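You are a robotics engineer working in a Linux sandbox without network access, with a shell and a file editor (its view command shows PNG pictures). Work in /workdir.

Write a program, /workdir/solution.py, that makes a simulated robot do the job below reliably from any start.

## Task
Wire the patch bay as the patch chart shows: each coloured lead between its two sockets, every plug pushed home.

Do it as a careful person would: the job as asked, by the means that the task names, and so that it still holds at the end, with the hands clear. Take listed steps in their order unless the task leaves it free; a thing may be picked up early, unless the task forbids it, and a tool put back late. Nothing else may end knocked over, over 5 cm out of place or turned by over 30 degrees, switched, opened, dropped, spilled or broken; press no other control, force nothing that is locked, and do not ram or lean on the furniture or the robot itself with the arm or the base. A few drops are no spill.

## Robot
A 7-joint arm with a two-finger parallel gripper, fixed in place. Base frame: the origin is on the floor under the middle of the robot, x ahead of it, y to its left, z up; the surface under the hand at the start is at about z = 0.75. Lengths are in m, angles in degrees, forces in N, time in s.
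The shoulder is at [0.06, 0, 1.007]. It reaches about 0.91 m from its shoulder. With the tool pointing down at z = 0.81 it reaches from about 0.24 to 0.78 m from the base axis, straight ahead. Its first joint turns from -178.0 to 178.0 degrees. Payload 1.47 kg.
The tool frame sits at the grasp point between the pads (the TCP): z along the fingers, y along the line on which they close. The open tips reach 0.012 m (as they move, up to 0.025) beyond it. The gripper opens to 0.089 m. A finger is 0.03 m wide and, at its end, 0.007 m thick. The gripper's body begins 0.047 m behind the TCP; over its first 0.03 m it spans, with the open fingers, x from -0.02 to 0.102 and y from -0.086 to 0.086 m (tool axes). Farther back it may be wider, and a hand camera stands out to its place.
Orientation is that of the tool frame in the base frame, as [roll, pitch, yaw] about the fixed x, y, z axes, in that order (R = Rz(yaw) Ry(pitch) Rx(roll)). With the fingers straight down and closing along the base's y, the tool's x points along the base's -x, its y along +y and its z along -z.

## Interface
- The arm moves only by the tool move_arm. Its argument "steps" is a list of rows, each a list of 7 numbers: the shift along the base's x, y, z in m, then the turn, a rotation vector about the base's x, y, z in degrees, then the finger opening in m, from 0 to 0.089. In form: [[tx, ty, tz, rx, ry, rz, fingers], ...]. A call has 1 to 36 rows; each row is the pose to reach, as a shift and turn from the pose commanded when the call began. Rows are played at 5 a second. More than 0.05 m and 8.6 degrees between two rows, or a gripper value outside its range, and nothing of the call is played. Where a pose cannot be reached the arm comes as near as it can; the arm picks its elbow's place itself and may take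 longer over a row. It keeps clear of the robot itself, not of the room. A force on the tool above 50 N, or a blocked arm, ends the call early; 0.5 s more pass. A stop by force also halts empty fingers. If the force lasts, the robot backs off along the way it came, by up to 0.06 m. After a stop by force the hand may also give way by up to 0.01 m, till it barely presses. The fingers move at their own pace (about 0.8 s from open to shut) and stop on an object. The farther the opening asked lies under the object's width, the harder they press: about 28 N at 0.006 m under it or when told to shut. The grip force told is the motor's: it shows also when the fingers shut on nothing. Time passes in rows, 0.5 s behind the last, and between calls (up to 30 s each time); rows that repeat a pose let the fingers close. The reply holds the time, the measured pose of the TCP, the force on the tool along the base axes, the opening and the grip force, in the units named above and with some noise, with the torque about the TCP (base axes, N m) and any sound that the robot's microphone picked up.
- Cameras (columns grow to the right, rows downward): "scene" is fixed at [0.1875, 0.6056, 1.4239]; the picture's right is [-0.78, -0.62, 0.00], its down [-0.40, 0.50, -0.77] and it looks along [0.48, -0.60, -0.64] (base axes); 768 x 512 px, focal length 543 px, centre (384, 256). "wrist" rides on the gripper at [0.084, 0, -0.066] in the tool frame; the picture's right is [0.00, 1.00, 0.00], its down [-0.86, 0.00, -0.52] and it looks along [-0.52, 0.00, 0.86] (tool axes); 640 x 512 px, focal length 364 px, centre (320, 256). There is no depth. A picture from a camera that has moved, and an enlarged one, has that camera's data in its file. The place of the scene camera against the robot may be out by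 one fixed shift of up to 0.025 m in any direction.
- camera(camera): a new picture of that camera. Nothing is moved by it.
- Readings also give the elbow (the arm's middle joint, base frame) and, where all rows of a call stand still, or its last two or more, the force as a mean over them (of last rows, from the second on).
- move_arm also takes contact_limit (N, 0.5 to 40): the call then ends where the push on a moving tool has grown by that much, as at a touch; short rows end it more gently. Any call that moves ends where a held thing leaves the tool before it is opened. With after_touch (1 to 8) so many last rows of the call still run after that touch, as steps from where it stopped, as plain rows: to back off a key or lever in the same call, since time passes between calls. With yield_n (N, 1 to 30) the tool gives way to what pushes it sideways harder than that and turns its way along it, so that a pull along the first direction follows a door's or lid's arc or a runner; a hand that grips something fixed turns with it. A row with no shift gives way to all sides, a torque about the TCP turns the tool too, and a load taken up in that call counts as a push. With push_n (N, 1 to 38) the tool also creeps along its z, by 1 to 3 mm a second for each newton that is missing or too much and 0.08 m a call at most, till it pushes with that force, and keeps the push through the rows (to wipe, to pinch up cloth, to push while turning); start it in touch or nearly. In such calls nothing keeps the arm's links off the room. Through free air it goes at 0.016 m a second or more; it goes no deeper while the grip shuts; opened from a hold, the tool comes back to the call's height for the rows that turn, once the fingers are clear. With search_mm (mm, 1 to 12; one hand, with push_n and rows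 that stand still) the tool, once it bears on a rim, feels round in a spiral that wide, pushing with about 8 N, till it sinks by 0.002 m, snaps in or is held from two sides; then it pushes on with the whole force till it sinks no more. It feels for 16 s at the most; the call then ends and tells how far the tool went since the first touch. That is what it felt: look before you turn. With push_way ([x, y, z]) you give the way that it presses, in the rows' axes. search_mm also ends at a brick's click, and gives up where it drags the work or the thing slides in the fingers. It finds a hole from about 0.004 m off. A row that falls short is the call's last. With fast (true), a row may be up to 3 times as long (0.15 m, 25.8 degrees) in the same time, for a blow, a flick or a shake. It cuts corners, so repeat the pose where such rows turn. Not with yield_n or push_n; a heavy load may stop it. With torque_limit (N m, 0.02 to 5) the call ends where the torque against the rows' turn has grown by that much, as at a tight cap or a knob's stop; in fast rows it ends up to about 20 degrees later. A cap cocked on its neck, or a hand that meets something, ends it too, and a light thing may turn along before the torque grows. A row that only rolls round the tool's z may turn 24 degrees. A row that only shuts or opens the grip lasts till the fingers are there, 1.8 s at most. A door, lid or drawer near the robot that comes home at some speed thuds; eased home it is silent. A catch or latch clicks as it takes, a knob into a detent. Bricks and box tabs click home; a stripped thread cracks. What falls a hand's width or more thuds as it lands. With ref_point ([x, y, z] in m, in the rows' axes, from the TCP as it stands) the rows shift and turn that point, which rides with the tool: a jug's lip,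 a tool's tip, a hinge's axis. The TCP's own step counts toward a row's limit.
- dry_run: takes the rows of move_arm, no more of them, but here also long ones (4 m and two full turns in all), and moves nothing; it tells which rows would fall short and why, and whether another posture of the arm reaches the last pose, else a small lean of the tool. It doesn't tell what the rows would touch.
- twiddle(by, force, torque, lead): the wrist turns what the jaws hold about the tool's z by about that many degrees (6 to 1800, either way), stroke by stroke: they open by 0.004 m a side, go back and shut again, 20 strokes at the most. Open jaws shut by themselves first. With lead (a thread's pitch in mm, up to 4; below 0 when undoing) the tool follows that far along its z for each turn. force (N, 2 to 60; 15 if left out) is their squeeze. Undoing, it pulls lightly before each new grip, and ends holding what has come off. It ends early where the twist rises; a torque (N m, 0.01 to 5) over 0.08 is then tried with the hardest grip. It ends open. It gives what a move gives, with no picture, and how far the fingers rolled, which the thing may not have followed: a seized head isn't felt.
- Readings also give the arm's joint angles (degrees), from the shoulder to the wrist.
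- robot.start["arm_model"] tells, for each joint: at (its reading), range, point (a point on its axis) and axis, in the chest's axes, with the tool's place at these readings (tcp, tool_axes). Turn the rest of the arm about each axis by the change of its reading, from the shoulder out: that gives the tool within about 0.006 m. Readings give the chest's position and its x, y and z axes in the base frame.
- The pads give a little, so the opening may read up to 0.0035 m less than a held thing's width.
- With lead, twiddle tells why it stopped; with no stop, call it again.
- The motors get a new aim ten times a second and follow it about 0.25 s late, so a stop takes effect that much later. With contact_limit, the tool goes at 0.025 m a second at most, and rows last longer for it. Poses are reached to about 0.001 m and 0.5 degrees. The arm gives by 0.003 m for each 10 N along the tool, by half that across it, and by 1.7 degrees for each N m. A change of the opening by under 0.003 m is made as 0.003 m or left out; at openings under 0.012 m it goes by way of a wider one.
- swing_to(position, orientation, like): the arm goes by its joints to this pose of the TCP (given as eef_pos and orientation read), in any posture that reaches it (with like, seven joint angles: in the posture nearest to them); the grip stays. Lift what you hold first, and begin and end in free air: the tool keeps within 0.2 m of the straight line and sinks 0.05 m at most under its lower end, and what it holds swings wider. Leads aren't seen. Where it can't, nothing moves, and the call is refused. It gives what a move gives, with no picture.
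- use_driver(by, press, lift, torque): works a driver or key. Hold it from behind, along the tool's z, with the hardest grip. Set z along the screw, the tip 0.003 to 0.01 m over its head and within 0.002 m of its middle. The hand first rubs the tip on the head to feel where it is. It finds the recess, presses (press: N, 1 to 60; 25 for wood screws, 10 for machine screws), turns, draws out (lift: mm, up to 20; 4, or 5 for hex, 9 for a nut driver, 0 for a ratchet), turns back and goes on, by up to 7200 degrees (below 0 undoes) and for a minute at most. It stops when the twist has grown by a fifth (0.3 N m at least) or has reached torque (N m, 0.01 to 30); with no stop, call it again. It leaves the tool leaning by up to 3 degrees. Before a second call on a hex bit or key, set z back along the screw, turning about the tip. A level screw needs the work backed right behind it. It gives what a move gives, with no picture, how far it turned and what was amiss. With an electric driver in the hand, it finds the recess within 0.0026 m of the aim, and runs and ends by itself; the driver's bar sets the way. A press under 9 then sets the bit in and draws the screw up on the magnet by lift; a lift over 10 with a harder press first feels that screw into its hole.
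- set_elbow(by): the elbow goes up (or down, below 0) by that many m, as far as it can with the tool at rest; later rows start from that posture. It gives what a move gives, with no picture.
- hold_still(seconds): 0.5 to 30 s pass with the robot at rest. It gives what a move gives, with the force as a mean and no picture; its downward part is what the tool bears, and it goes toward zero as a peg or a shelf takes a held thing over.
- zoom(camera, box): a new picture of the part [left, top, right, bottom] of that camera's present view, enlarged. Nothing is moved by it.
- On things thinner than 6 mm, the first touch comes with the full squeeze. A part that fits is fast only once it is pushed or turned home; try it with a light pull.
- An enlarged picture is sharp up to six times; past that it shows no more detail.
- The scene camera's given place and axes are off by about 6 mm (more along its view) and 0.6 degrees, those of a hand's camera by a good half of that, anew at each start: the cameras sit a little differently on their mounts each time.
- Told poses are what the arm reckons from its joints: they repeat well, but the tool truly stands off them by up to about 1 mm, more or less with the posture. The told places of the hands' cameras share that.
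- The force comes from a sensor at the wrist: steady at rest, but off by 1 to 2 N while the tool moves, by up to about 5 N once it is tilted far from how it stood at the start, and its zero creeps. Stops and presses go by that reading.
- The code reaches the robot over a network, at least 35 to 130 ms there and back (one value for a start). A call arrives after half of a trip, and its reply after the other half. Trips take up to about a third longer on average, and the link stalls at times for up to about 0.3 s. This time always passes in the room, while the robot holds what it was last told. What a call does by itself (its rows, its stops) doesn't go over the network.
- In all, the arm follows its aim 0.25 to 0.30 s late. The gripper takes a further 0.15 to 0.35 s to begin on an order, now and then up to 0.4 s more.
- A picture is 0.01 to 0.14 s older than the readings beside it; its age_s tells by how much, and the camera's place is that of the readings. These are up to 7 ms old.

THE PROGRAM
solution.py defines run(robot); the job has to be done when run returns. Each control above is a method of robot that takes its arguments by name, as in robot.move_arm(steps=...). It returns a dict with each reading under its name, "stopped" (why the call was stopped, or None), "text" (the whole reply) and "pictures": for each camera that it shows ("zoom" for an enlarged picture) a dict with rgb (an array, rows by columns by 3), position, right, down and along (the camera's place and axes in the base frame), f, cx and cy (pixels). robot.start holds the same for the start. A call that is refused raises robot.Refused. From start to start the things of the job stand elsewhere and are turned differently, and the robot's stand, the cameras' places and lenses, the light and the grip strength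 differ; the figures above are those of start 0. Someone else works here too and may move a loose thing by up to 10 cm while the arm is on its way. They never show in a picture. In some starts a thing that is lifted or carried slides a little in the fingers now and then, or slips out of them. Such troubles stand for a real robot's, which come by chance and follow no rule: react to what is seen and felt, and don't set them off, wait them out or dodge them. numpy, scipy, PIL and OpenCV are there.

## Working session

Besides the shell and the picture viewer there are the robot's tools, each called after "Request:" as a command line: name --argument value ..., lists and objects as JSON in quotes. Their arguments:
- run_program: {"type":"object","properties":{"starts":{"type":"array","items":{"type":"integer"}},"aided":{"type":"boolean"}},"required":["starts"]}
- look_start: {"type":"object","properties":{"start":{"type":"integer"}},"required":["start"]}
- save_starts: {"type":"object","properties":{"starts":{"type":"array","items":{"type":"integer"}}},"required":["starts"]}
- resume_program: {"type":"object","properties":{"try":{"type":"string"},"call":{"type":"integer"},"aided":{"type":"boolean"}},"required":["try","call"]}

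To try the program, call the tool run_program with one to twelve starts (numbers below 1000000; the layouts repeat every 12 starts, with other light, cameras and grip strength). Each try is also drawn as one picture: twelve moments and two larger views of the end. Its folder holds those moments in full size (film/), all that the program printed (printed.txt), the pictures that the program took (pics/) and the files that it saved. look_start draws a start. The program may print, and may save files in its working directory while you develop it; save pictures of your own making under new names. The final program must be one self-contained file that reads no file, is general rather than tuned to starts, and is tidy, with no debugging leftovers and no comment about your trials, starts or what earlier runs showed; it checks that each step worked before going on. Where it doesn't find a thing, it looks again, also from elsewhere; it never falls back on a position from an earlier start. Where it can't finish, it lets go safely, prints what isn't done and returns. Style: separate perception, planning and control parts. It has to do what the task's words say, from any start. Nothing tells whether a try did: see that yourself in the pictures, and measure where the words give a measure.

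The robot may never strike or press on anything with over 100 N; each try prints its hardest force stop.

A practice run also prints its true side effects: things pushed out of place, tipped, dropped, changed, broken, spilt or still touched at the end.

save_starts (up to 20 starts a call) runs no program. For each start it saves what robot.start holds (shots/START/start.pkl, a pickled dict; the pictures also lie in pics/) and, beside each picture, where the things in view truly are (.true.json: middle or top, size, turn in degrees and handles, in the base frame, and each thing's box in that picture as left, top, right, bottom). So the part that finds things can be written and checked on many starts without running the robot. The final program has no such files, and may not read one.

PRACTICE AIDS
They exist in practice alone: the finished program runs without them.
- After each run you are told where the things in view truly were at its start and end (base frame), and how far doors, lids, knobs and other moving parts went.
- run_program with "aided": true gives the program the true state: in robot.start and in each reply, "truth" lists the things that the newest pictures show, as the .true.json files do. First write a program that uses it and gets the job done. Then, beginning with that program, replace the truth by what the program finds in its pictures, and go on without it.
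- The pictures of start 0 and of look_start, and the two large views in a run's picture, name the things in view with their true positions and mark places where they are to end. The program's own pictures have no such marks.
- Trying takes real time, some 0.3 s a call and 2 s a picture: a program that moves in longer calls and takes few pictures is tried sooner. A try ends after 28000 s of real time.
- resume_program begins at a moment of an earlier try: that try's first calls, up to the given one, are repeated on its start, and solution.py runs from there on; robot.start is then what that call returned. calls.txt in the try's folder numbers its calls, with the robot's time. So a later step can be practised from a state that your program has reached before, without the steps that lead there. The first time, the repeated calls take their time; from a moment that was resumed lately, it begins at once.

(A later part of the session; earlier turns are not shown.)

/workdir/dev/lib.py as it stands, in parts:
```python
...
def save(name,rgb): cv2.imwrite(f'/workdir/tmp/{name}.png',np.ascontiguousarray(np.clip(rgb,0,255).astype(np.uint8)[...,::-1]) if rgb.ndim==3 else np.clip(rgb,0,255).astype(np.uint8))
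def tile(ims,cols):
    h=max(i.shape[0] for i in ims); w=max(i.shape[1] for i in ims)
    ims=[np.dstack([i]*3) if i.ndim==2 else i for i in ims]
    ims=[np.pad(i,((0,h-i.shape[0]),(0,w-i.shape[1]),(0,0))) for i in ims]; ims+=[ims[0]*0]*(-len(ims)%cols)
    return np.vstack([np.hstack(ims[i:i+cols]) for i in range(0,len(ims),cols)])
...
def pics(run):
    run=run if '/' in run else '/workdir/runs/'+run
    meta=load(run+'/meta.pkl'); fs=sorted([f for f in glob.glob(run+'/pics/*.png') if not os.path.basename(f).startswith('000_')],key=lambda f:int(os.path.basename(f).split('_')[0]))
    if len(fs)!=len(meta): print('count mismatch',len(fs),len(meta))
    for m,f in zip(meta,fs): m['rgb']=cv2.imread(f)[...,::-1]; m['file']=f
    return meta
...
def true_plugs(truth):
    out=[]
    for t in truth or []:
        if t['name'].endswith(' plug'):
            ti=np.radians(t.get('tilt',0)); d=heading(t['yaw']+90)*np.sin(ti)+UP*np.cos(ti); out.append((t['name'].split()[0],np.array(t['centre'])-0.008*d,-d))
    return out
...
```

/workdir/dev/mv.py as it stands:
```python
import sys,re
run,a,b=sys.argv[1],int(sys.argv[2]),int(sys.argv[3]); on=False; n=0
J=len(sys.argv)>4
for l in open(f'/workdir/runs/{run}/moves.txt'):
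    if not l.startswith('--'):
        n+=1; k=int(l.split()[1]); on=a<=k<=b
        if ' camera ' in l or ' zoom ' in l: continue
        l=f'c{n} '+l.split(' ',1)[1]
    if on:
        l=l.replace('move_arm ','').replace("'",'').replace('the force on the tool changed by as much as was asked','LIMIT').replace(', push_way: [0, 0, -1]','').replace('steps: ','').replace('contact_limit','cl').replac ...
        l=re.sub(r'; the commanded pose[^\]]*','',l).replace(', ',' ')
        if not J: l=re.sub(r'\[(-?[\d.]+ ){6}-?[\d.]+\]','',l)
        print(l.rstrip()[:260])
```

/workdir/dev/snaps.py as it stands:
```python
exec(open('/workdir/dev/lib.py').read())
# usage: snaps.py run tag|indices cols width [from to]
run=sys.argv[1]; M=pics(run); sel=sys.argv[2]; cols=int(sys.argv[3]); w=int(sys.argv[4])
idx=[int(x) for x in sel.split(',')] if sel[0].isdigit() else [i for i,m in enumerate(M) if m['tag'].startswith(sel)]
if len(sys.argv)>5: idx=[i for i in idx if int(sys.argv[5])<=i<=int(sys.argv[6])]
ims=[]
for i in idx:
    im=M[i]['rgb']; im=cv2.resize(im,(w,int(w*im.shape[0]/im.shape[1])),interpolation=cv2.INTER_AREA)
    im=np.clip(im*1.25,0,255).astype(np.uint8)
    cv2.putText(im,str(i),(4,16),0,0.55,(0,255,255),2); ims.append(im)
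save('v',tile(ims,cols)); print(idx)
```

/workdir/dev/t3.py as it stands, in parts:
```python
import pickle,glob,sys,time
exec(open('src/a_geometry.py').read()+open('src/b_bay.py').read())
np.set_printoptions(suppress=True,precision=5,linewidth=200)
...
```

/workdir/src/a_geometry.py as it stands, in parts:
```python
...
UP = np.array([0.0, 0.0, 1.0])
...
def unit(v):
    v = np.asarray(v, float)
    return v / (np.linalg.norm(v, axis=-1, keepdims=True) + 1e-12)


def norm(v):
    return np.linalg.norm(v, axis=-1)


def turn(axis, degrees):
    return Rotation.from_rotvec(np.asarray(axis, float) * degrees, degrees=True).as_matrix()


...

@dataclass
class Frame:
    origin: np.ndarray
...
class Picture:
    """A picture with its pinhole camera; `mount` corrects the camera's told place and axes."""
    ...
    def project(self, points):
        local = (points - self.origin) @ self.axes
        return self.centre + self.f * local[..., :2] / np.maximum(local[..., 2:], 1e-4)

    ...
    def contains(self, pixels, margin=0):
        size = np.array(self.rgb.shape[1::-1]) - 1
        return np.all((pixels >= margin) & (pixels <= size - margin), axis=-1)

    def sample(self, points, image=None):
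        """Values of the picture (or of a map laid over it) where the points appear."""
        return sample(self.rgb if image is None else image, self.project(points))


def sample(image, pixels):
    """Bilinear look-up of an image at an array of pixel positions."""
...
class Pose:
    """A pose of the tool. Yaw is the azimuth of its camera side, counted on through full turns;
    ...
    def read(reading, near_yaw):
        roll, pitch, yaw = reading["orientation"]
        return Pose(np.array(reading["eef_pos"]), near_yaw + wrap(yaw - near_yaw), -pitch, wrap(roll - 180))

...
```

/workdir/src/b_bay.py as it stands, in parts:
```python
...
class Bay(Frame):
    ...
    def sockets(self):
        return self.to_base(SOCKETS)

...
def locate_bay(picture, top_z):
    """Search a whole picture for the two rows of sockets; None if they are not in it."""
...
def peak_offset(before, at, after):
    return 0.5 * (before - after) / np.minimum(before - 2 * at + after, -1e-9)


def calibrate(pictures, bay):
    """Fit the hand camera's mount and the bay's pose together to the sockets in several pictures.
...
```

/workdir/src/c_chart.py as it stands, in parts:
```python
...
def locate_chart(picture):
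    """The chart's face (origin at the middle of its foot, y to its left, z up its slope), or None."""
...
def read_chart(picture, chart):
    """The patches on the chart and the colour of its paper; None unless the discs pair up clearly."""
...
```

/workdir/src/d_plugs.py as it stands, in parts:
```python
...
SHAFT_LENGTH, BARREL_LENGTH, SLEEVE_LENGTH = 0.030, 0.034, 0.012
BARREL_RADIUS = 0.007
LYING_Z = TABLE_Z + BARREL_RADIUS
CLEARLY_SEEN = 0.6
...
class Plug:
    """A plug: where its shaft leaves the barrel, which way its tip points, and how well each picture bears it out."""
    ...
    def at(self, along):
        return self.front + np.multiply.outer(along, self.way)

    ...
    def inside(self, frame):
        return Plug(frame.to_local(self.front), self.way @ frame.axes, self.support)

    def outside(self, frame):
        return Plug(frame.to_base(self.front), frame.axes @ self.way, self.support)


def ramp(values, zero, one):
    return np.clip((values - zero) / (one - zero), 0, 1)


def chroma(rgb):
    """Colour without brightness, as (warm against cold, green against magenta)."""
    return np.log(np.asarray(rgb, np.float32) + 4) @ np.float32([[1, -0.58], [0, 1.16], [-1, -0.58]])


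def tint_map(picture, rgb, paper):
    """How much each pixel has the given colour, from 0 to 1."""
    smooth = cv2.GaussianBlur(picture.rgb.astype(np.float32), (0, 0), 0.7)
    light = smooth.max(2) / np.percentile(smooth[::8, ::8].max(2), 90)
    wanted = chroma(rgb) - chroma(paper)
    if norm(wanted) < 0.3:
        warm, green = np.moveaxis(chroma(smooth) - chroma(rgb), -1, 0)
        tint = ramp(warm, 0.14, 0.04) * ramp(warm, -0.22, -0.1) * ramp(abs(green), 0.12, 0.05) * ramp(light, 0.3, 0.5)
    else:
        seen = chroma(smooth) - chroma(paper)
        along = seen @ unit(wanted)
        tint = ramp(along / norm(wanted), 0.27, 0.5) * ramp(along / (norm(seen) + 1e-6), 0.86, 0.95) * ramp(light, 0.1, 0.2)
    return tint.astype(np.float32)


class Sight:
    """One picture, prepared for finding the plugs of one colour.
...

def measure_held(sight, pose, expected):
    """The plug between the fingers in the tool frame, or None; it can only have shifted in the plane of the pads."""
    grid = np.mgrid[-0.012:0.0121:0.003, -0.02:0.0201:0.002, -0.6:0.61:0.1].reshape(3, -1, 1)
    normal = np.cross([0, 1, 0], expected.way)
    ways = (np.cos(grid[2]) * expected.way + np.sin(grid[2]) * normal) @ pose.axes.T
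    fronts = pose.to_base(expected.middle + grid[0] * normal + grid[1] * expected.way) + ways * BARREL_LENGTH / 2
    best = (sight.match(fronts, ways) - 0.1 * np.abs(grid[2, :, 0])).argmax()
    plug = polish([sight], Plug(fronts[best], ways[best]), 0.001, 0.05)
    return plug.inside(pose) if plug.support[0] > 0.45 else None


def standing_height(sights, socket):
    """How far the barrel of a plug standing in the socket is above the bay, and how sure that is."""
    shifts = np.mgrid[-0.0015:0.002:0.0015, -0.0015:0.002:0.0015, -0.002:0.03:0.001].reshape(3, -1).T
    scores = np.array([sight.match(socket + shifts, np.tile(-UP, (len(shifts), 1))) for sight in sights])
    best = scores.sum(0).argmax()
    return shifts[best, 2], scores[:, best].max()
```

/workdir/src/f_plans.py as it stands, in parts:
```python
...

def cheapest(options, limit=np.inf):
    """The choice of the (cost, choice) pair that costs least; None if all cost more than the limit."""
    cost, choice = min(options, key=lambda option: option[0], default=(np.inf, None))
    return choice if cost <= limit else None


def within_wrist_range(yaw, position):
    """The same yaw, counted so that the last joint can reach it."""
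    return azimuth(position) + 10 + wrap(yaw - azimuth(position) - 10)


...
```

```bash
cd /workdir && cat > dev/tint.py <<'E'
exec(open('/workdir/dev/lib.py').read())
ims=[]
for a in sys.argv[1:]:
    run,idx=a.split(':'); M=pics(run)
    for i in map(int,idx.split(',')):
        m=M[i]; P=Picture(m,m['mount']); S=Sight(P,m['colour'],m['paper']); print(i,m['colour'],m['paper'],chroma(m['colour']))
        ims+= [cv2.resize(P.rgb,(400,320),interpolation=cv2.INTER_AREA), cv2.resize(np.uint8(S.tint*255),(400,320),interpolation=cv2.INTER_AREA)]
save('v',tile(ims,4))
E
python3 dev/tint.py 017_start26:46,47,56,58,101,102 017_start24:53,46
```

```text
46 [186.5 171.5 151.5] [181.  164.5 143.5] [0.203  0.0226]
47 [186.5 171.5 151.5] [181.  164.5 143.5] [0.203  0.0226]
56 [186.5 171.5 151.5] [181.  164.5 143.5] [0.203  0.0226]
58 [186.5 171.5 151.5] [181.  164.5 143.5] [0.203  0.0226]
101 [186.5 171.5 151.5] [181.  164.5 143.5] [0.203  0.0226]
102 [186.5 171.5 151.5] [181.  164.5 143.5] [0.203  0.0226]
53 [161.  152.5 139.5] [166. 155. 140.] [0.1396 0.0196]
46 [161.  152.5 139.5] [166. 155. 140.] [0.1396 0.0196]
```

View /workdir/tmp/v.png

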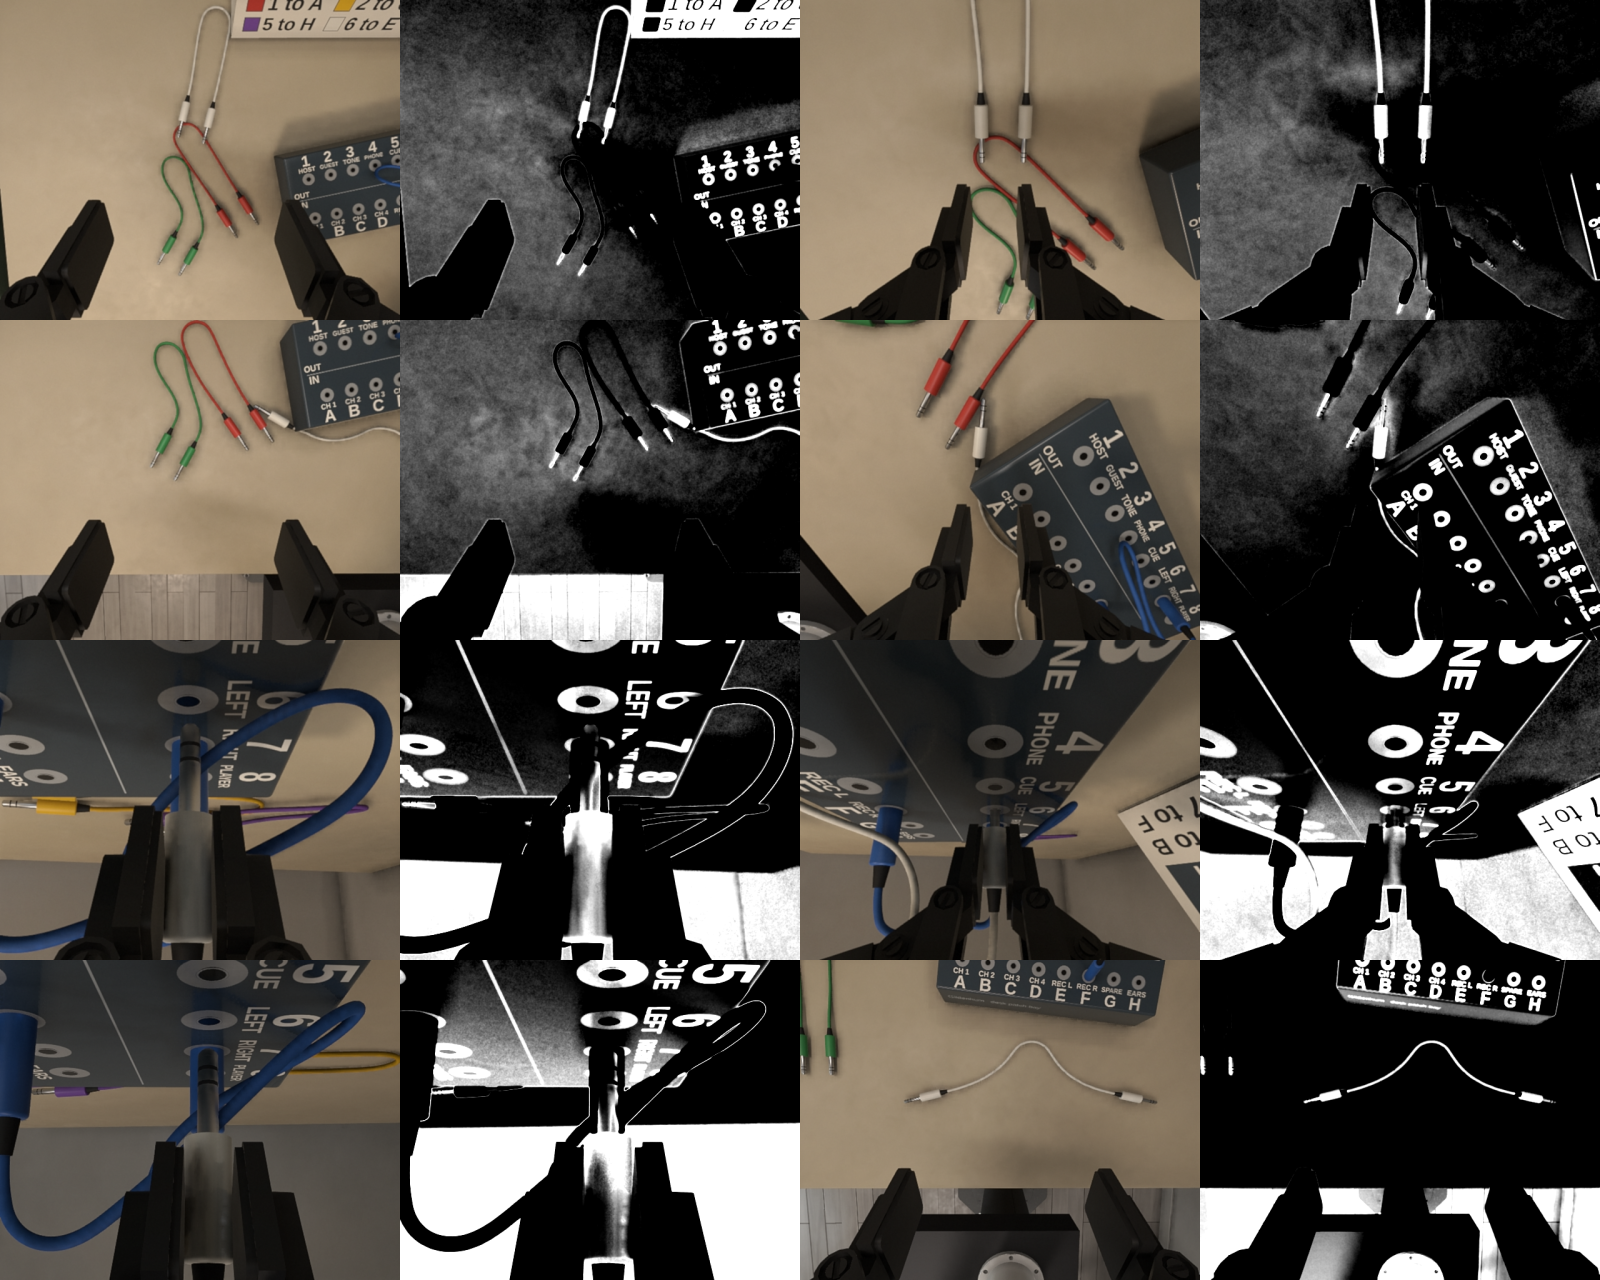

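```bash
cd /workdir && for r in 017_start24 017_start26; do python3 dev/mv.py $r 0 999 | grep "{14 push\|search_mm" | sed 's/the tool went since the first touch//; s/stopped in row 3: //' | cut -c1-215 | awk '{$6="";$7="";$9="";$10="";$11=""; print}' | cut -c1-170; done; python3 dev/mv.py 017_start26 124 124 j;  python3 dev/mv.py 017_start26 59 59 j; python3 dev/mv.py 017_start24 116 117 j | cut -c1-200 | grep "c362\|c368"
```

```text
c69 26 {3 push_n: 10.69   [0.6488    37.6 82.8] [0.5 -0.4 -0.2] 0.0141 [mf: [-1.07 0.32 5.31] : [0.0 -0.0014 -0.0088] it sank and bears again or is held from two sides]
c75 27 {14 push_n: 21.87   [0.646    35.1 82.4] [-0.4 -0.6 21.6] 0.0141 [mf: [-1.98 -0.44 16.37] heard: snap]
c100 37 {3 push_n: 10.98   [0.5668    38.1 158.3] [0.3 0.6 1.3] 0.0136 [mf: [-0.39 1.04 4.36] : [-0.0009 -0.0001 -0.0079] it sank and bears again or is held from two side
c106 38 {14 push_n: 21.88   [0.585    35.2 159.0] [1.5 -0.2 20.6] 0.0136 [mf: [-1.34 -1.56 16.82] heard: snap]
c352 114 {3 push_n: 10.65   [0.6572    38.5 83.5] [0.1 0.1 -0.1] 0.0141 [mf: [-1.1 1.05 4.38] : [-0.0009 -0.0006 -0.0173] it sank and bears again or is held from two side
c358 115 {14 push_n: 21.79   [0.6543    35.1 83.5] [-0.6 -0.5 21.3] 0.0141 [mf: [-2.5 -0.32 16.89]]
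c364 116 {14 push_n: 19.63   [0.6544    35.1 83.1] [-0.5 -0.3 19.6] 0.0077 [mf: [-1.55 -0.48 17.4]]
c431 138 {3 push_n: 10.45   [0.5577    45.6 163.1] [-0.6 -0.1 0.4] 0.0136 [mf: [-0.4 -0.36 4.51] : [-0.0019 0.0007 -0.0097] it sank and bears again or is held from two si
c437 139 {14 push_n: 21.56   [0.5768    35.3 163.6] [-0.3 -0.9 22.2] 0.0136 [mf: [-1.09 -1.15 16.54] heard: snap]
c483 154 {3 push_n: 10.13   [0.6621    39.5 83.5] [-0.4 -0.1 -1.1] 0.0136 [mf: [-1.35 0.35 3.69] : [-0.0003 0.0005 -0.0111] it sank and bears again or is held from two si
c493 159 {3 push_n: 10.02   [0.6621    41.4 83.3] [-0.2 -1.2 0.2] 0.0136 [mf: [-1.82 -0.27 4.63] : [-0.0008 -0.0008 -0.0108] it sank and bears again or is held from two s
c674 214 {3 push_n: 9.7   [0.6694    39.6 83.5] [-0.3 0.1 -0.8] 0.0136 [mf: [-1.54 0.35 3.8] : [-0.0001 0.0019 -0.0175] it sank and bears again or is held from two sides]
c680 215 {14 push_n: 20.95   [0.6669    34.9 83.5] [-0.7 -1.1 20.1] 0.0136 [mf: [-2.88 -0.64 15.26] heard: snap]
c705 225 {3 push_n: 10.54   [0.5859    33.0 158.8] [-0.2 -0.4 -0.3] 0.0136 [mf: [-1.44 -1.16 6.09] : [-0.0063 0.0041 -0.0085] it sank and bears again or is held from two 
c715 230 {3 push_n: 12.03   [0.5878    33.0 158.2] [1.1 -0.5 -0.4] 0.0136 [mf: [-0.98 -0.58 6.47] : [-0.0068 0.0038 -0.0073] it sank and bears again or is held from two s
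c903 301 {3 push_n: 9.66   [0.6739    42.6 82.9] [-0.4 -0.5 0.0] 0.0136 [mf: [-1.24 0.41 3.81] : [0.0004 0.0025 -0.0088] it sank and bears again or is held from two sides
c909 302 {14 push_n: 20.86   [0.6709    35.0 82.6] [-1.1 -0.7 20.8] 0.0136 [mf: [-1.86 -1.05 15.64] heard: snap]
c971 322 {3 push_n: 9.9   [0.5887    35.2 158.2] [0.0 -0.4 -0.2] 0.0136 [mf: [-1.72 -0.23 5.64] : [-0.0051 -0.0032 -0.0192] it sank and bears again or is held from two si
c977 323 {14 push_n: 21.16   [0.6059    34.7 158.4] [-2.0 -0.5 20.4] 0.0136 [mf: [-2.72 -1.56 15.72] heard: snap]
c69 26 {3 push_n: 10.6   [0.6064    41.6 102.6] [0.0 -0.4 0.3] 0.014 [mf: [-0.87 0.04 6.17] : [0.0 -0.0022 -0.0102] it sank and bears again or is held from two sides]
c75 27 {14 push_n: 21.71   [0.6118    34.9 102.7] [-1.3 -0.4 21.7] 0.0136 [mf: [-2.28 -0.27 16.28] heard: snap]
c100 37 {3 push_n: 10.6   [0.5203    37.0 177.0] [0.7 0.8 0.7] 0.0136 [mf: [-0.33 0.97 3.92] : [0.0002 0.0 -0.0065] it sank and bears again or is held from two sides]
c110 42 {3 push_n: 10.39   [0.5203    37.2 177.2] [0.7 -0.3 -0.4] 0.0136 [mf: [-1.34 -0.6 3.59] : [0.0001 0.0004 -0.0058] it sank and bears again or is held from two side
c116 43 {14 push_n: 21.51   [0.5399    34.9 177.5] [-0.9 0.7 22.0] 0.0136 [mf: [-1.74 0.26 15.99] heard: snap]
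c276 101 {3 push_n: 10.7   [0.5983    37.6 102.8] [0.1 -0.1 0.5] 0.0136 [mf: [0.15 0.43 5.19] : [-0.0001 0.0002 -0.0068] it sank and bears again or is held from two sides
c286 106 {3 push_n: 10.23   [0.5988    35.6 101.9] [0.3 -1.0 0.6] 0.0136 [mf: [-0.25 -0.73 3.57] : [0.0001 0.0004 -0.0063] it sank and bears again or is held from two sid
c402 144 {3 push_n: 11.07   [0.5911    40.5 102.7] [-0.5 -0.4 1.1] 0.0136 [mf: [-1.75 -0.66 6.53] : [0.0002 -0.003 -0.0106] stops so far: 1 the hardest at 50 N it sank an
c408 145 {14 push_n: 21.75   [0.5968    34.7 102.7] [-1.4 -0.8 21.2] 0.0136 [mf: [-2.87 -0.74 16.38] heard: snap stops so far: 1 the hardest at 50 N]
c433 155 {3 push_n: 10.75   [0.5353    46.2 -177.7] [-1.8 0.6 1.1] 0.0136 [mf: [-2.66 0.53 4.91] : [-0.0013 0.0005 -0.0182] stops so far: 1 the hardest at 50 N it sank an
c443 160 {3 push_n: 10.94   [0.535    44.6 -177.0] [-1.1 0.1 1.8] 0.0136 [mf: [-1.8 0.68 6.5] : [-0.0029 -0.0002 -0.0096] stops so far: 1 the hardest at 50 N it sank and 
c634 233 {3 push_n: 11.05   [0.5845    39.5 101.9] [-1.4 -0.2 0.9] 0.0136 [mf: [-3.39 0.29 6.6] : [-0.0007 -0.0012 -0.0088] stops so far: 1 the hardest at 50 N it sank an
c644 238 {3 push_n: 10.95   [0.5851    39.2 102.0] [-1.6 0.7 0.8] 0.0136 [mf: [-3.25 0.54 5.72] : [-0.0009 -0.0002 -0.0108] stops so far: 1 the hardest at 50 N it sank an
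c650 239 {14 push_n: 22.14   [0.5883    35.6 101.6] [-5.4 0.4 21.0] 0.0136 [mf: [-3.34 0.26 14.2] heard: snap stops so far: 1 the hardest at 50 N]
c336 124 {9 cl: 6} [0.4021 0.0371 0.7817] [-180.0 -0.2 -7.9] [-0.3 0.7 0.2] 0.026 [-27.0 -1.5 33.5 155.0 1.9 26.1 12.7]
c337 124 {3} [0.4021 0.0371 0.7816] [-180.0 -0.2 -7.9] [-0.4 0.3 0.2] 0.0136 [-27.0 -1.5 33.5 155.0 1.9 26.0 12.7] [mf: [-0.52 0.34 0.13]]
--    pick_up -> P([-0.0275 -0.      0.0243] az-180 dr-11 )
c338 124 {23 cl: 7} [0.4088 -0.1439 0.7776] [180.0 11.4 101.9] [-0.4 0.5 1.6] 0.0136 [-25.9 3.2 4.5 152.1 -28.7 20.7 -96.8] [stops so far: 1 the hardest at 50 N stopped in row 23: the force on the tool passed its limit at 50 N (the readings are from after the 
-- SETBACK stopped in row 23: the force on the tool passed its limit at 50 N (the readings are from after the stop)]
c163 59 {9 cl: 6} [0.4848 0.2373 0.7918] [179.7 19.8 60.0] [-0.1 -0.1 0.4] 0.026 [48.1 30.8 -17.0 105.5 -0.9 62.3 -27.5] ["stopped in row 8: LIMIT]
-- SETBACK stopped in row 8: LIMIT]
c362 116 {8 cl: 6} [0.6531 -0.0752 0.8709] [-179.5 35.0 83.9] [0.0 0.1 -2.3] 0.0205 [6.0 35.5 -1.8 87.6 -35.9 69.2 -62.5] [mf: [0.18 0.08 -2.37]]
c368 117 {7 cl: 6} [0.6545 -0.0655 0.8864] [-179.8 35.1 83.7] [-0.2 0.0 -1.0] 0.0211 [6.8 34.7 -1.5 86.3 -35.4 71.3 -62.8] ["stopped in row 4: LIMIT]
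```

```bash
cd /workdir && cat > dev/t10.py <<'E'
exec(open('/workdir/dev/lib.py').read())
for run in [f'015_start{k}' for k in range(12,24)]+['017_start24','017_start26']:
    M=pics(run); o=1 if run.startswith('017') else 0
    Ps=[Picture(m) for m in M[o:o+6]]; mount,bay=calibrate(Ps,locate_bay(Ps[0],0.805))
    P=Picture(M[o+6],mount); patches,paper=read_chart(P,locate_chart(P)); w=[p for p in patches if p.sockets[0]==5][0]
    out=[]
    for m in M[o+7:o+13]:
        P=Picture(m,mount); sm=cv2.GaussianBlur(P.rgb.astype(np.float32),(0,0),0.7); c=chroma(sm); L=sm.max(2)
        br=L>0.6*np.percentile(L,90)
        for n,cen,way in true_plugs(m['truth']):
            if n=='white' and P.contains(P.project(cen),30):
                for sg in (1,-1):
                    pass
                pts=cen+np.outer(np.linspace(-0.004,0.004,5),way); v=np.median(P.sample(pts,c),0); l=np.median(P.sample(pts,L))
                if l>80: out.append([*v,l/np.percentile(L,90),*np.percentile(c[br][:,0],[25,50,75]),np.median(c[br][:,1])])
    out=np.array(out); print(run,chroma(w.rgb).round(2),'white',out[:,0].min().round(2),out[:,0].max().round(2),out[:,1].mean().round(2),out[:,2].mean().round(2),'table',out[:,3:].min(0).round(2),'diff',(out[:,4]-out[:,0]).min().round(2),(out[:,4]-out[:,0]).max().round(2))
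E
python3 dev/t10.py; python3 dev/snaps.py 017_start24 115,116,117,155,160,324 3 500
```

```text
015_start12 [0.16 0.04] white 0.11 0.2 0.04 1.09 table [0.15 0.32 0.33 0.06] diff 0.12 0.21
015_start13 [ 0.14 -0.  ] white 0.07 0.1 -0.01 1.13 table [0.24 0.28 0.29 0.02] diff 0.18 0.21
015_start14 [0.08 0.07] white 0.09 0.1 0.06 1.02 table [0.25 0.27 0.28 0.09] diff 0.16 0.18
015_start15 [0.14 0.01] white 0.12 0.14 0.01 1.18 table [0.26 0.27 0.29 0.04] diff 0.14 0.17
015_start16 [0.02 0.02] white -0.03 0.0 0.01 1.16 table [0.13 0.15 0.16 0.04] diff 0.15 0.18
015_start17 [0.17 0.01] white 0.17 0.22 0.01 1.14 table [0.33 0.35 0.36 0.03] diff 0.14 0.18
015_start18 [0.13 0.02] white 0.13 0.2 0.02 1.02 table [0.27 0.32 0.33 0.05] diff 0.12 0.19
015_start19 [0.23 0.03] white 0.19 0.33 0.02 0.82 table [0.39 0.41 0.42 0.05] diff 0.08 0.23
015_start20 [0.14 0.01] white 0.02 0.11 0.0 1.13 table [0.26 0.28 0.3  0.04] diff 0.19 0.26
015_start21 [0.13 0.02] white 0.08 0.13 0.01 1.06 table [0.1  0.27 0.29 0.04] diff 0.14 0.21
015_start22 [0.17 0.02] white 0.13 0.14 0.0 1.06 table [0.27 0.28 0.31 0.03] diff 0.15 0.16
015_start23 [0.07 0.05] white 0.05 0.1 0.04 1.01 table [0.22 0.24 0.25 0.08] diff 0.16 0.21
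017_start24 [0.14 0.02] white 0.13 0.23 0.02 0.8 table [0.2  0.3  0.32 0.04] diff 0.08 0.18
017_start26 [0.2  0.02] white 0.12 0.12 0.01 1.07 table [0.31 0.32 0.34 0.04] diff 0.2 0.2
[115, 116, 117, 155, 160, 324]
```

View /workdir/tmp/v.png

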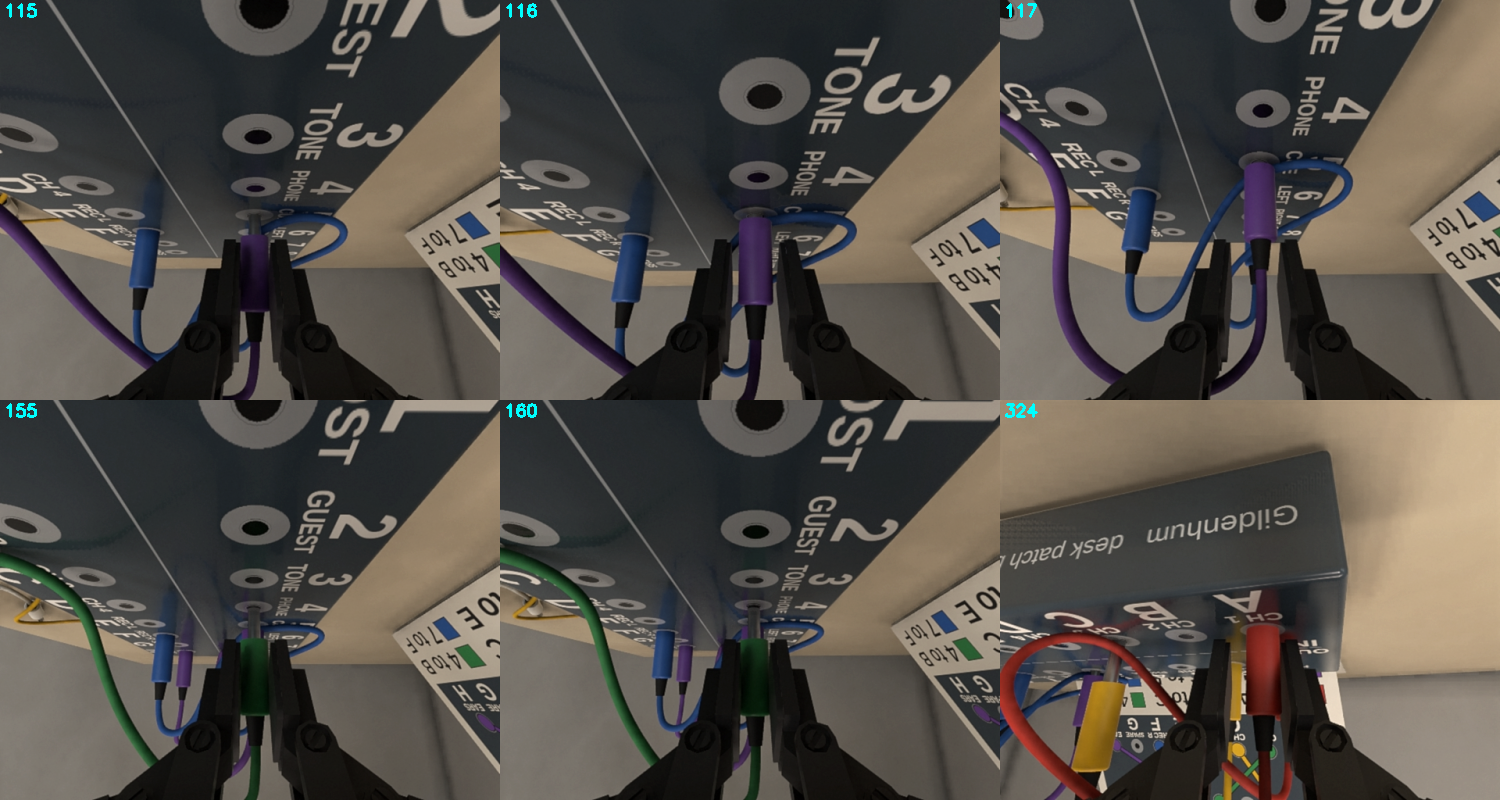

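```bash
cd /workdir && python3 - <<'E'
s=open('src/d_plugs.py').read()
a=s.index('def measure_held'); 
s=s[:a]+'''def strongest(places, response, count=4):
    """The highest peaks of a response, as (place, height)."""
    peaks = 1 + np.flatnonzero((response[1:-1] >= response[:-2]) & (response[1:-1] > response[2:]))
    peaks = peaks[np.argsort(-response[peaks])[:count]]
    return [(places[k] + (places[1] - places[0]) * peak_offset(*response[k - 1:k + 2]), response[k]) for k in peaks]


def cross_marks(picture, plug):
    """Scan along the image of a plug's expected axis. Gives how far the barrel lies beside it, and the places
    along it where the barrel's rear rim, its front rim and the pair of rings on the shaft may be."""
    across = unit(np.cross(plug.way, plug.middle - picture.origin))
    along, beside = np.arange(-0.056, 0.042, 0.0002), np.arange(-0.011, 0.0111, 0.0002)
    strip = np.log(picture.sample(plug.at(along)[:, None] + beside[:, None] * across, picture.rgb.astype(np.float32)) + 8)
    sides = norm(np.gradient(strip[(along > -0.026) & (along < -0.008)].mean(0), axis=0)) ** 0.5
    centres = beside[np.abs(beside) < 0.003]
    fits = sum(np.interp(centres + side * BARREL_RADIUS, beside, ndimage.gaussian_filter1d(sides, 2)) for side in (-1, 1))
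    centre = centres[fits.argmax()]
    left, middle, right = (strip[:, np.abs(beside - centre - at) < half].mean(1) for at, half in [(-0.0045, 0.0007), (0, 0.002), (0.0045, 0.0007)])

    def change(line, steps):
        return ndimage.shift(line, (-steps, 0), order=0, mode="nearest") - line

    rear = (change(middle, -3) - change(middle, 3)).min(1) * -1
    front = np.sort([norm(change(line, 3) - change(line, -3)) for line in (left, middle, right)], 0)[:2].mean(0)
    dark = np.minimum(change(middle, 7), change(middle, -7)).mean(1)
    rings = sum(np.interp(along + side * RING_GAP / 2, along, np.maximum(dark, 0) ** 0.5) for side in (-1, 1)) ** 2 / 4
    return centre * across, [strongest(along, ndimage.gaussian_filter1d(response, 1.5) * (np.abs(along - mark) < 0.02))
                             for response, mark in zip((rear, front, rings), CROSS_MARKS[:, 0])]


def measure_plug(picture, expected, leeway, marks=3):
    """A plug seen side on, about where expected; None if it does not show.

    `leeway` tells how far it may have slid along itself, come nearer, and swung towards the camera (radians)."""
    offset, candidates = cross_marks(picture, expected)
    eye = picture.origin - expected.front
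    nearer = unit(eye - (eye @ expected.way) * expected.way)
    eye = complex(eye @ expected.way, eye @ nearer)
    pivot = -BARREL_LENGTH / 2

    def moved(points, x):
        return (points - pivot) * np.exp(1j * x[2]) + pivot + complex(*x[:2])

    def misfit(x, places):
        rays = moved(CROSS_MARKS[:marks] @ [1, 1j], x) - eye
        return np.r_[(eye.real - eye.imag * rays.real / rays.imag - places) / 0.00015, x / leeway]

    options = []
    for choice in itertools.product(*candidates[:marks]):
        places, heights = np.transpose(choice)
        if heights.min() > 0.06 and np.allclose(np.diff(places), np.diff(CROSS_MARKS[:marks, 0]), rtol=0.3):
            fit = least_squares(misfit, np.zeros(3), x_scale=leeway, args=(places,))
            options.append((0.25 * fit.cost - np.log(np.minimum(heights, 0.8)).sum(), fit.x))
    x = cheapest(options, 2.2 * marks)
    if x is None:
        return None
    front = moved(0, x)
    return Plug(expected.at(front.real) + front.imag * nearer + offset, np.cos(x[2]) * expected.way + np.sin(x[2]) * nearer)


def measure_held(picture, pose, expected, marks=3):
    """The plug between the fingers in the tool frame, or None; it can only have shifted in the plane of the pads."""
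    plug = measure_plug(picture, expected.outside(pose), np.array([0.005, 0.003, 0.12]), marks)
    return plug and plug.inside(pose)


'''+s[s.index('def standing_height'):]
s=s.replace("BARREL_RADIUS = 0.007\n","BARREL_RADIUS, RING_GAP = 0.007, 0.005\nCROSS_MARKS = np.array([[-BARREL_LENGTH, 0.006], [0, 0.0062], [0.0208, 0.003]])\n")
s=s.replace('''        tint = ramp(warm, 0.14, 0.04) * ramp(warm, -0.22, -0.1) * ramp(abs(green), 0.12, 0.05) * ramp(light, 0.3, 0.5)''','''        warm -= np.clip(np.percentile(warm[light > 0.6], 60), 0.1, 0.2)
        tint = ramp(warm, -0.045, -0.115) * ramp(warm, -0.4, -0.28) * ramp(abs(green), 0.12, 0.05) * ramp(light, 0.3, 0.5)''')
open('src/d_plugs.py','w').write(s)
f=open('src/f_plans.py').read()
a=f.index('def cheapest'); b=f.index('def within_wrist_range')
g=open('src/a_geometry.py').read()
g=g.replace('@dataclass\nclass Frame',f[a:b]+'@dataclass\nclass Frame')
open('src/a_geometry.py','w').write(g); open('src/f_plans.py','w').write(f[:a]+f[b:])
E
cat > dev/t11.py <<'E'
exec(open('/workdir/dev/lib.py').read())
E=[]
for run in sys.argv[1:]:
    M=pics(run); last=-9
    for i,m in enumerate(M):
        if m['tag']!='held': continue
        pose=Pose.read(m,0); P=Picture(m,m['mount'])
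        if i-last>3: ex=Plug(*m['expected'])
        last=i
        h=measure_held(P,pose,ex); off,c=cross_marks(P,ex.outside(pose))
        if h is None: print(i,m['name'],None,c); continue
        w=h.outside(pose); e=''
        for t in m['truth'] or []:
            if t['name'].endswith('plug') and norm(t['centre']-w.at(-0.008))<0.015:
                v=(w.at(-0.008)-t['centre'])@turn(UP,pose.yaw)*1000; e=f"err {v.round(1)} tilt {t.get('tilt')} vs {90-w.droop:.1f}"; E.append([*v,np.degrees(np.arctan2(h.way[0],h.way[2])-np.arctan2(ex.way[0],ex.way[2]))])
        print(i,m['name'],((h.middle-ex.middle)*1000).round(1),'dang %.1f'%np.degrees(np.arctan2(h.way[0],h.way[2])-np.arctan2(ex.way[0],ex.way[2])),e,[(round(float(k[0][1]),2),round(float(k[1][1]),2)) for k in c])
print(np.mean(E,0),np.std(E,0))
E
python3 dev/t11.py 017_start24 017_start26
```

```text
24 blue [ 3.8  0.5 -2. ] dang -2.8 err [ 2.9 -0.3  1.5] tilt 1 vs 2.6 [(1.6, 0.07), (0.95, 0.51), (0.44, 0.13)]
26 blue [ 3.3  0.8 -1.9] dang -2.6 err [ 2.6 -0.3  1.7] tilt 3 vs 5.8 [(1.7, 0.06), (0.87, 0.33), (0.45, 0.12)]
35 blue [1.7 2.6 1.6] dang -1.8 err [ 1.3 -3.   1.3] tilt 3 vs 1.9 [(1.48, 0.04), (0.73, 0.55), (0.53, 0.18)]
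37 blue [3.  2.2 0.2] dang -3.9 err [ 2.9 -2.5  1.4] tilt 2 vs 5.1 [(1.49, 0.04), (1.01, 0.66), (0.52, 0.18)]
51 white [ 4.8  0.1 -2.1] dang -6.1 err [5.6 0.2 2.4] tilt 1 vs 6.2 [(1.86, 0.05), (0.81, 0.16), (0.44, 0.12)]
53 white [ 5.6 -0.3 -3.4] dang -7.5 err [7.  0.2 2. ] tilt 11 vs 17.2 [(1.92, 0.04), (1.05, 0.17), (0.43, 0.12)]
112 purple [ 4.7  0.5 -1.1] dang -4.8  [(1.59, 0.07), (0.51, 0.36), (0.48, 0.13)]
114 purple [ 4.4  0.9 -1. ] dang -4.6  [(1.61, 0.06), (0.42, 0.36), (0.51, 0.14)]
129 purple [-0.9  2.2 -1.3] dang -2.8  [(1.24, 0.03), (1.63, 0.35), (0.67, 0.2)]
136 purple [-0.5  2.  -0.8] dang -2.2  [(0.37, 0.03), (1.62, 1.14), (0.59, 0.17)]
138 purple [-0.9  2.2 -0.2] dang -1.9  [(0.4, 0.04), (0.97, 0.57), (0.56, 0.15)]
152 green [ 4.9  1.3 -2.9] dang -2.5 err [ 3.8 -1.4  2.1] tilt 3 vs 2.3 [(1.31, 0.06), (0.83, 0.12), (0.44, 0.14)]
154 green [ 4.4  1.3 -2.1] dang -1.3 err [ 3.  -0.9  1.8] tilt 2 vs 2.1 [(1.3, 0.06), (0.65, 0.12), (0.43, 0.12)]
157 green [ 3.8  1.3 -2.7] dang -0.9 err [ 3.  -1.3  1.4] tilt 1 vs 5.2 [(1.3, 0.05), (0.89, 0.11), (0.5, 0.17)]
159 green [ 4.3  1.5 -2.4] dang -1.1 err [ 3.5 -1.6  1.7] tilt 3 vs 6.6 [(1.32, 0.06), (0.82, 0.09), (0.56, 0.17)]
212 yellow [ 2.8  1.4 -0.8] dang -3.6 err [ 2.1 -1.7  1.5] tilt 0 vs 3.6 [(1.7, 0.09), (0.9, 0.5), (0.5, 0.14)]
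214 yellow [ 3.1  0.1 -1.4] dang -4.3 err [2.9 0.4 1.5] tilt 3 vs 0.8 [(1.82, 0.09), (0.95, 0.52), (0.33, 0.1)]
223 yellow None [[(np.float64(-0.015395311952755102), np.float32(0.035363574)), (np.float64(-0.024729889982938957), np.float32(0.028954156)), (np.float64(-0.017266004413366554), np.float32(0.025932387)), (np.float64(-0.027264434963464913), np.float32(0.020806378))], [(np.float64(-0.0019271889388564533), np.float32(1.2452732)), (np.float64(0.016359627461432973), np.float32(0.58792377)), (np.float64(0.008051467847823708), np.float32(0.4946432)), (np.float64(0.012573251223563725), np.float32(0.43678138))], [(np.float64(0.01843562292531161), np.float64(0.5441774561125879)), (np.float64(0.013280301890341552), np.float64(0.17315031710996184)), (np.float64(0.023533616733073515), np.float64(0.12293497370777952)), (np.float64(0.03934569367038294), np.float64(0.01340272100873953))]]
225 yellow None [[(np.float64(-0.018955055987835156), np.float32(0.040535096)), (np.float64(-0.014225566068291918), np.float32(0.035988342)), (np.float64(-0.02227164865136167), np.float32(0.030370686)), (np.float64(-0.015105757445097219), np.float32(0.027822407))], [(np.float64(-0.0022006602980199743), np.float32(1.2503902)), (np.float64(0.019942969429492488), np.float32(0.57182485)), (np.float64(0.005141312950849162), np.float32(0.45482364)), (np.float64(0.0046966747283931866), np.float32(0.45428136))], [(np.float64(0.018186281112714125), np.float64(0.4297712465020441)), (np.float64(0.013011688735869465), np.float64(0.12801445919463889)), (np.float64(0.023354119489941143), np.float64(0.10226959527569404)), (np.float64(0.03365668633586811), np.float64(0.09786077611227759))]]
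228 yellow None [[(np.float64(-0.018818530362844692), np.float32(0.040921)), (np.float64(-0.014061302769184367), np.float32(0.040651064)), (np.float64(-0.01689016026854539), np.float32(0.03606705)), (np.float64(-0.030661267393827595), np.float32(0.012211569))], [(np.float64(-0.0025166211187842755), np.float32(1.351835)), (np.float64(0.014453037911653092), np.float32(0.5849948)), (np.float64(0.010424813728034093), np.float32(0.5018448)), (np.float64(0.004806513464450467), np.float32(0.19893397))], [(np.float64(0.017985657232668727), np.float64(0.4678214713160884)), (np.float64(0.012814147858263514), np.float64(0.14935075282725718)), (np.float64(0.02315448527882475), np.float64(0.10523853335555443)), (np.float64(0.03667968013861661), np.float64(0.004672806165305676))]]
230 yellow None [[(np.float64(-0.014075838214159267), np.float32(0.07609733)), (np.float64(-0.01859949232735694), np.float32(0.041601364)), (np.float64(-0.02149739167690298), np.float32(0.03185892)), (np.float64(-0.029754693937301797), np.float32(0.004652003))], [(np.float64(-0.002586845971644249), np.float32(1.3436157)), (np.float64(0.003279168885945914), np.float32(0.49213198)), (np.float64(0.01974841200709296), np.float32(0.3908474)), (np.float64(0.01865999020338014), np.float32(0.30549178))], [(np.float64(0.017869509960533003), np.float64(0.40069036315617923)), (np.float64(0.03135928152273194), np.float64(0.16843466499463894)), (np.float64(0.023127221394212933), np.float64(0.1418019464382375)), (np.float64(0.01268324270622781), np.float64(0.10579867562370283))]]
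299 red [ 2.9  1.2 -0.4] dang -2.8 err [ 2.7 -1.3  1.8] tilt 1 vs 2.9 [(1.48, 0.07), (0.76, 0.18), (0.54, 0.18)]
301 red [ 3.   1.6 -0.1] dang -2.9 err [ 2.8 -0.7  1.4] tilt 2 vs 2.5 [(1.46, 0.06), (1.03, 0.13), (0.48, 0.14)]
320 red None [[(np.float64(-0.016008677366376168), np.float32(0.032780256)), (np.float64(-0.018983691760897863), np.float32(0.0251605)), (np.float64(-0.020408640588820196), np.float32(0.022061251)), (np.float64(-0.02590444070696849), np.float32(0.011350033))], [(np.float64(-0.00010130682587657536), np.float32(1.0684706)), (np.float64(0.01579604196846441), np.float32(0.7779253)), (np.float64(0.013532092970609243), np.float32(0.52079344)), (np.float64(0.009875792288779819), np.float32(0.39923394))], [(np.float64(0.0192813885783863), np.float64(0.5363936458681285)), (np.float64(0.02443092812234957), np.float64(0.16476506234738683)), (np.float64(0.01421201069401316), np.float64(0.16431934588153385)), (np.float64(0.029292057412546715), np.float64(0.011164604970479112))]]
322 red None [[(np.float64(-0.015898103362322096), np.float32(0.037101597)), (np.float64(-0.014065696913004177), np.float32(0.033542104)), (np.float64(-0.01710767286419892), np.float32(0.030286254)), (np.float64(-0.01888278509378456), np.float32(0.024884123))], [(np.float64(-0.0004681316316131149), np.float32(0.7689938)), (np.float64(-0.009946172833442967), np.float32(0.20589797)), (np.float64(0.019971303260325923), np.float32(0.15886556)), (np.float64(-0.006526303088665309), np.float32(0.109311596))], [(np.float64(0.01897258401945885), np.float64(0.5162433741359596)), (np.float64(0.01388638128032872), np.float64(0.1346487385180103)), (np.float64(0.024054625158641825), np.float64(0.1261071352976554)), (np.float64(0.033240585195947234), np.float64(0.062035030326837534))]]
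24 blue [ 0.4  0.8 -2.4] dang -3.9 err [ 0.1 -0.3 -0.5] tilt 1 vs 4.0 [(1.23, 0.03), (1.03, 0.99), (0.56, 0.16)]
26 blue [ 0.3  0.8 -2.2] dang -3.5 err [-0.3 -0.7 -0.7] tilt 4 vs 7.8 [(1.1, 0.04), (1.07, 0.63), (0.59, 0.15)]
35 blue [ 0.9 -0.4 -2.3] dang -3.5 err [0.8 0.3 0.3] tilt 0 vs 3.8 [(1.59, 0.03), (1.01, 0.48), (0.61, 0.22)]
37 blue [ 1.2 -1.8 -2.5] dang -4.4 err [1.2 1.4 0.4] tilt 2 vs 7.0 [(1.71, 0.03), (1.04, 0.17), (0.67, 0.17)]
40 blue [ 0.4 -1.4 -1.8] dang -3.4 err [0.7 1.7 0.1] tilt 1 vs 4.9 [(1.67, 0.04), (1.43, 0.45), (0.62, 0.22)]
42 blue [ 0.1 -0.8 -1.4] dang -2.9 err [0.1 0.7 0.1] tilt 1 vs 3.8 [(1.58, 0.03), (1.33, 0.64), (0.59, 0.15)]
99 white [-1.9  0.8 -0.1] dang -3.2 err [-0.3 -0.2  0.7] tilt 1 vs 3.2 [(1.47, 0.02), (0.56, 0.31), (0.46, 0.14)]
101 white [-1.5  0.8 -0.4] dang -3.4 err [ 0.1 -0.3  0.1] tilt 1 vs 5.0 [(1.37, 0.03), (0.37, 0.23), (0.56, 0.15)]
104 white [ 2.1  0.9 -3.6] dang -8.1 err [ 4.4 -0.2  1.2] tilt 1 vs 8.6 [(1.43, 0.01), (0.25, 0.24), (0.52, 0.14)]
106 white [-1.3  0.8 -0.7] dang -4.2 err [ 0.1 -0.5 -0.2] tilt 2 vs 3.2 [(1.45, 0.02), (0.5, 0.23), (0.49, 0.12)]
142 purple [-0.6  0.8 -1.9] dang -4.0  [(0.97, 0.03), (0.89, 0.46), (0.55, 0.15)]
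144 purple [-0.5  1.  -2.4] dang -4.0  [(1.11, 0.03), (0.91, 0.68), (0.57, 0.16)]
153 purple [ 0.2 -1.6  0.1] dang -3.0  [(1.53, 0.05), (1.4, 0.93), (0.71, 0.21)]
155 purple [ 0.6 -1.8  0.1] dang -3.2  [(1.47, 0.05), (1.58, 0.71), (0.67, 0.18)]
158 purple [ 0.5 -2.  -0.3] dang -2.7  [(1.47, 0.03), (1.42, 0.83), (0.69, 0.21)]
160 purple [ 0.4 -2.  -0. ] dang -1.8  [(1.42, 0.02), (1.52, 0.61), (0.64, 0.19)]
231 green [-0.4 -0.2 -1.9] dang -3.4 err [-1.1  1.  -0. ] tilt 0 vs 3.1 [(0.9, 0.03), (0.51, 0.31), (0.45, 0.12)]
233 green [-0.3  0.8 -2.5] dang -4.0 err [-0.7 -1.3 -0.4] tilt 2 vs 6.2 [(0.99, 0.04), (0.72, 0.14), (0.62, 0.17)]
236 green [ 1.2  0.9 -3.4] dang -5.0 err [ 0.6 -1.4  0.1] tilt 3 vs 8.9 [(0.97, 0.03), (0.89, 0.31), (0.59, 0.15)]
238 green [-0.4 -0.2 -2.2] dang -2.8 err [-0.5  0.6  0.2] tilt 2 vs 5.4 [(0.74, 0.04), (0.7, 0.13), (0.52, 0.13)]
[ 1.8414 -0.4763  0.8906 -3.5726] [1.9709 1.0864 0.8686 1.6123]
```

```bash
cd /workdir && cat > dev/t12.py <<'E'
exec(open('/workdir/dev/lib.py').read())
ims=[]
for run,idx in [('017_start24',[24,35,51,129,152,212,320]),('017_start26',[24,37,99,104,142,155,231])]:
    M=pics(run)
    for i in idx:
        m=M[i]; pose=Pose.read(m,0); P=Picture(m,m['mount']); plug=Plug(*m['expected']).outside(pose)
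        across = unit(np.cross(plug.way, plug.middle - P.origin))
        along, beside = np.arange(-0.056, 0.042, 0.0002), np.arange(-0.02, 0.0201, 0.0002)
        st=P.sample(plug.at(along)[:, None] + beside[:, None] * across).astype(float); st=255*(st/255)**0.55; st[::20,[65,100,135]]=(0,255,255); ims.append(st)
    print(m['mount'])
save('v',tile(ims,7))
E
python3 dev/t12.py
```

```text
[-0.0027 -0.0024 -0.0064  0.0067  0.0033 -0.0032]
[ 0.0028  0.0009 -0.0062  0.0067  0.0033  0.    ]
```

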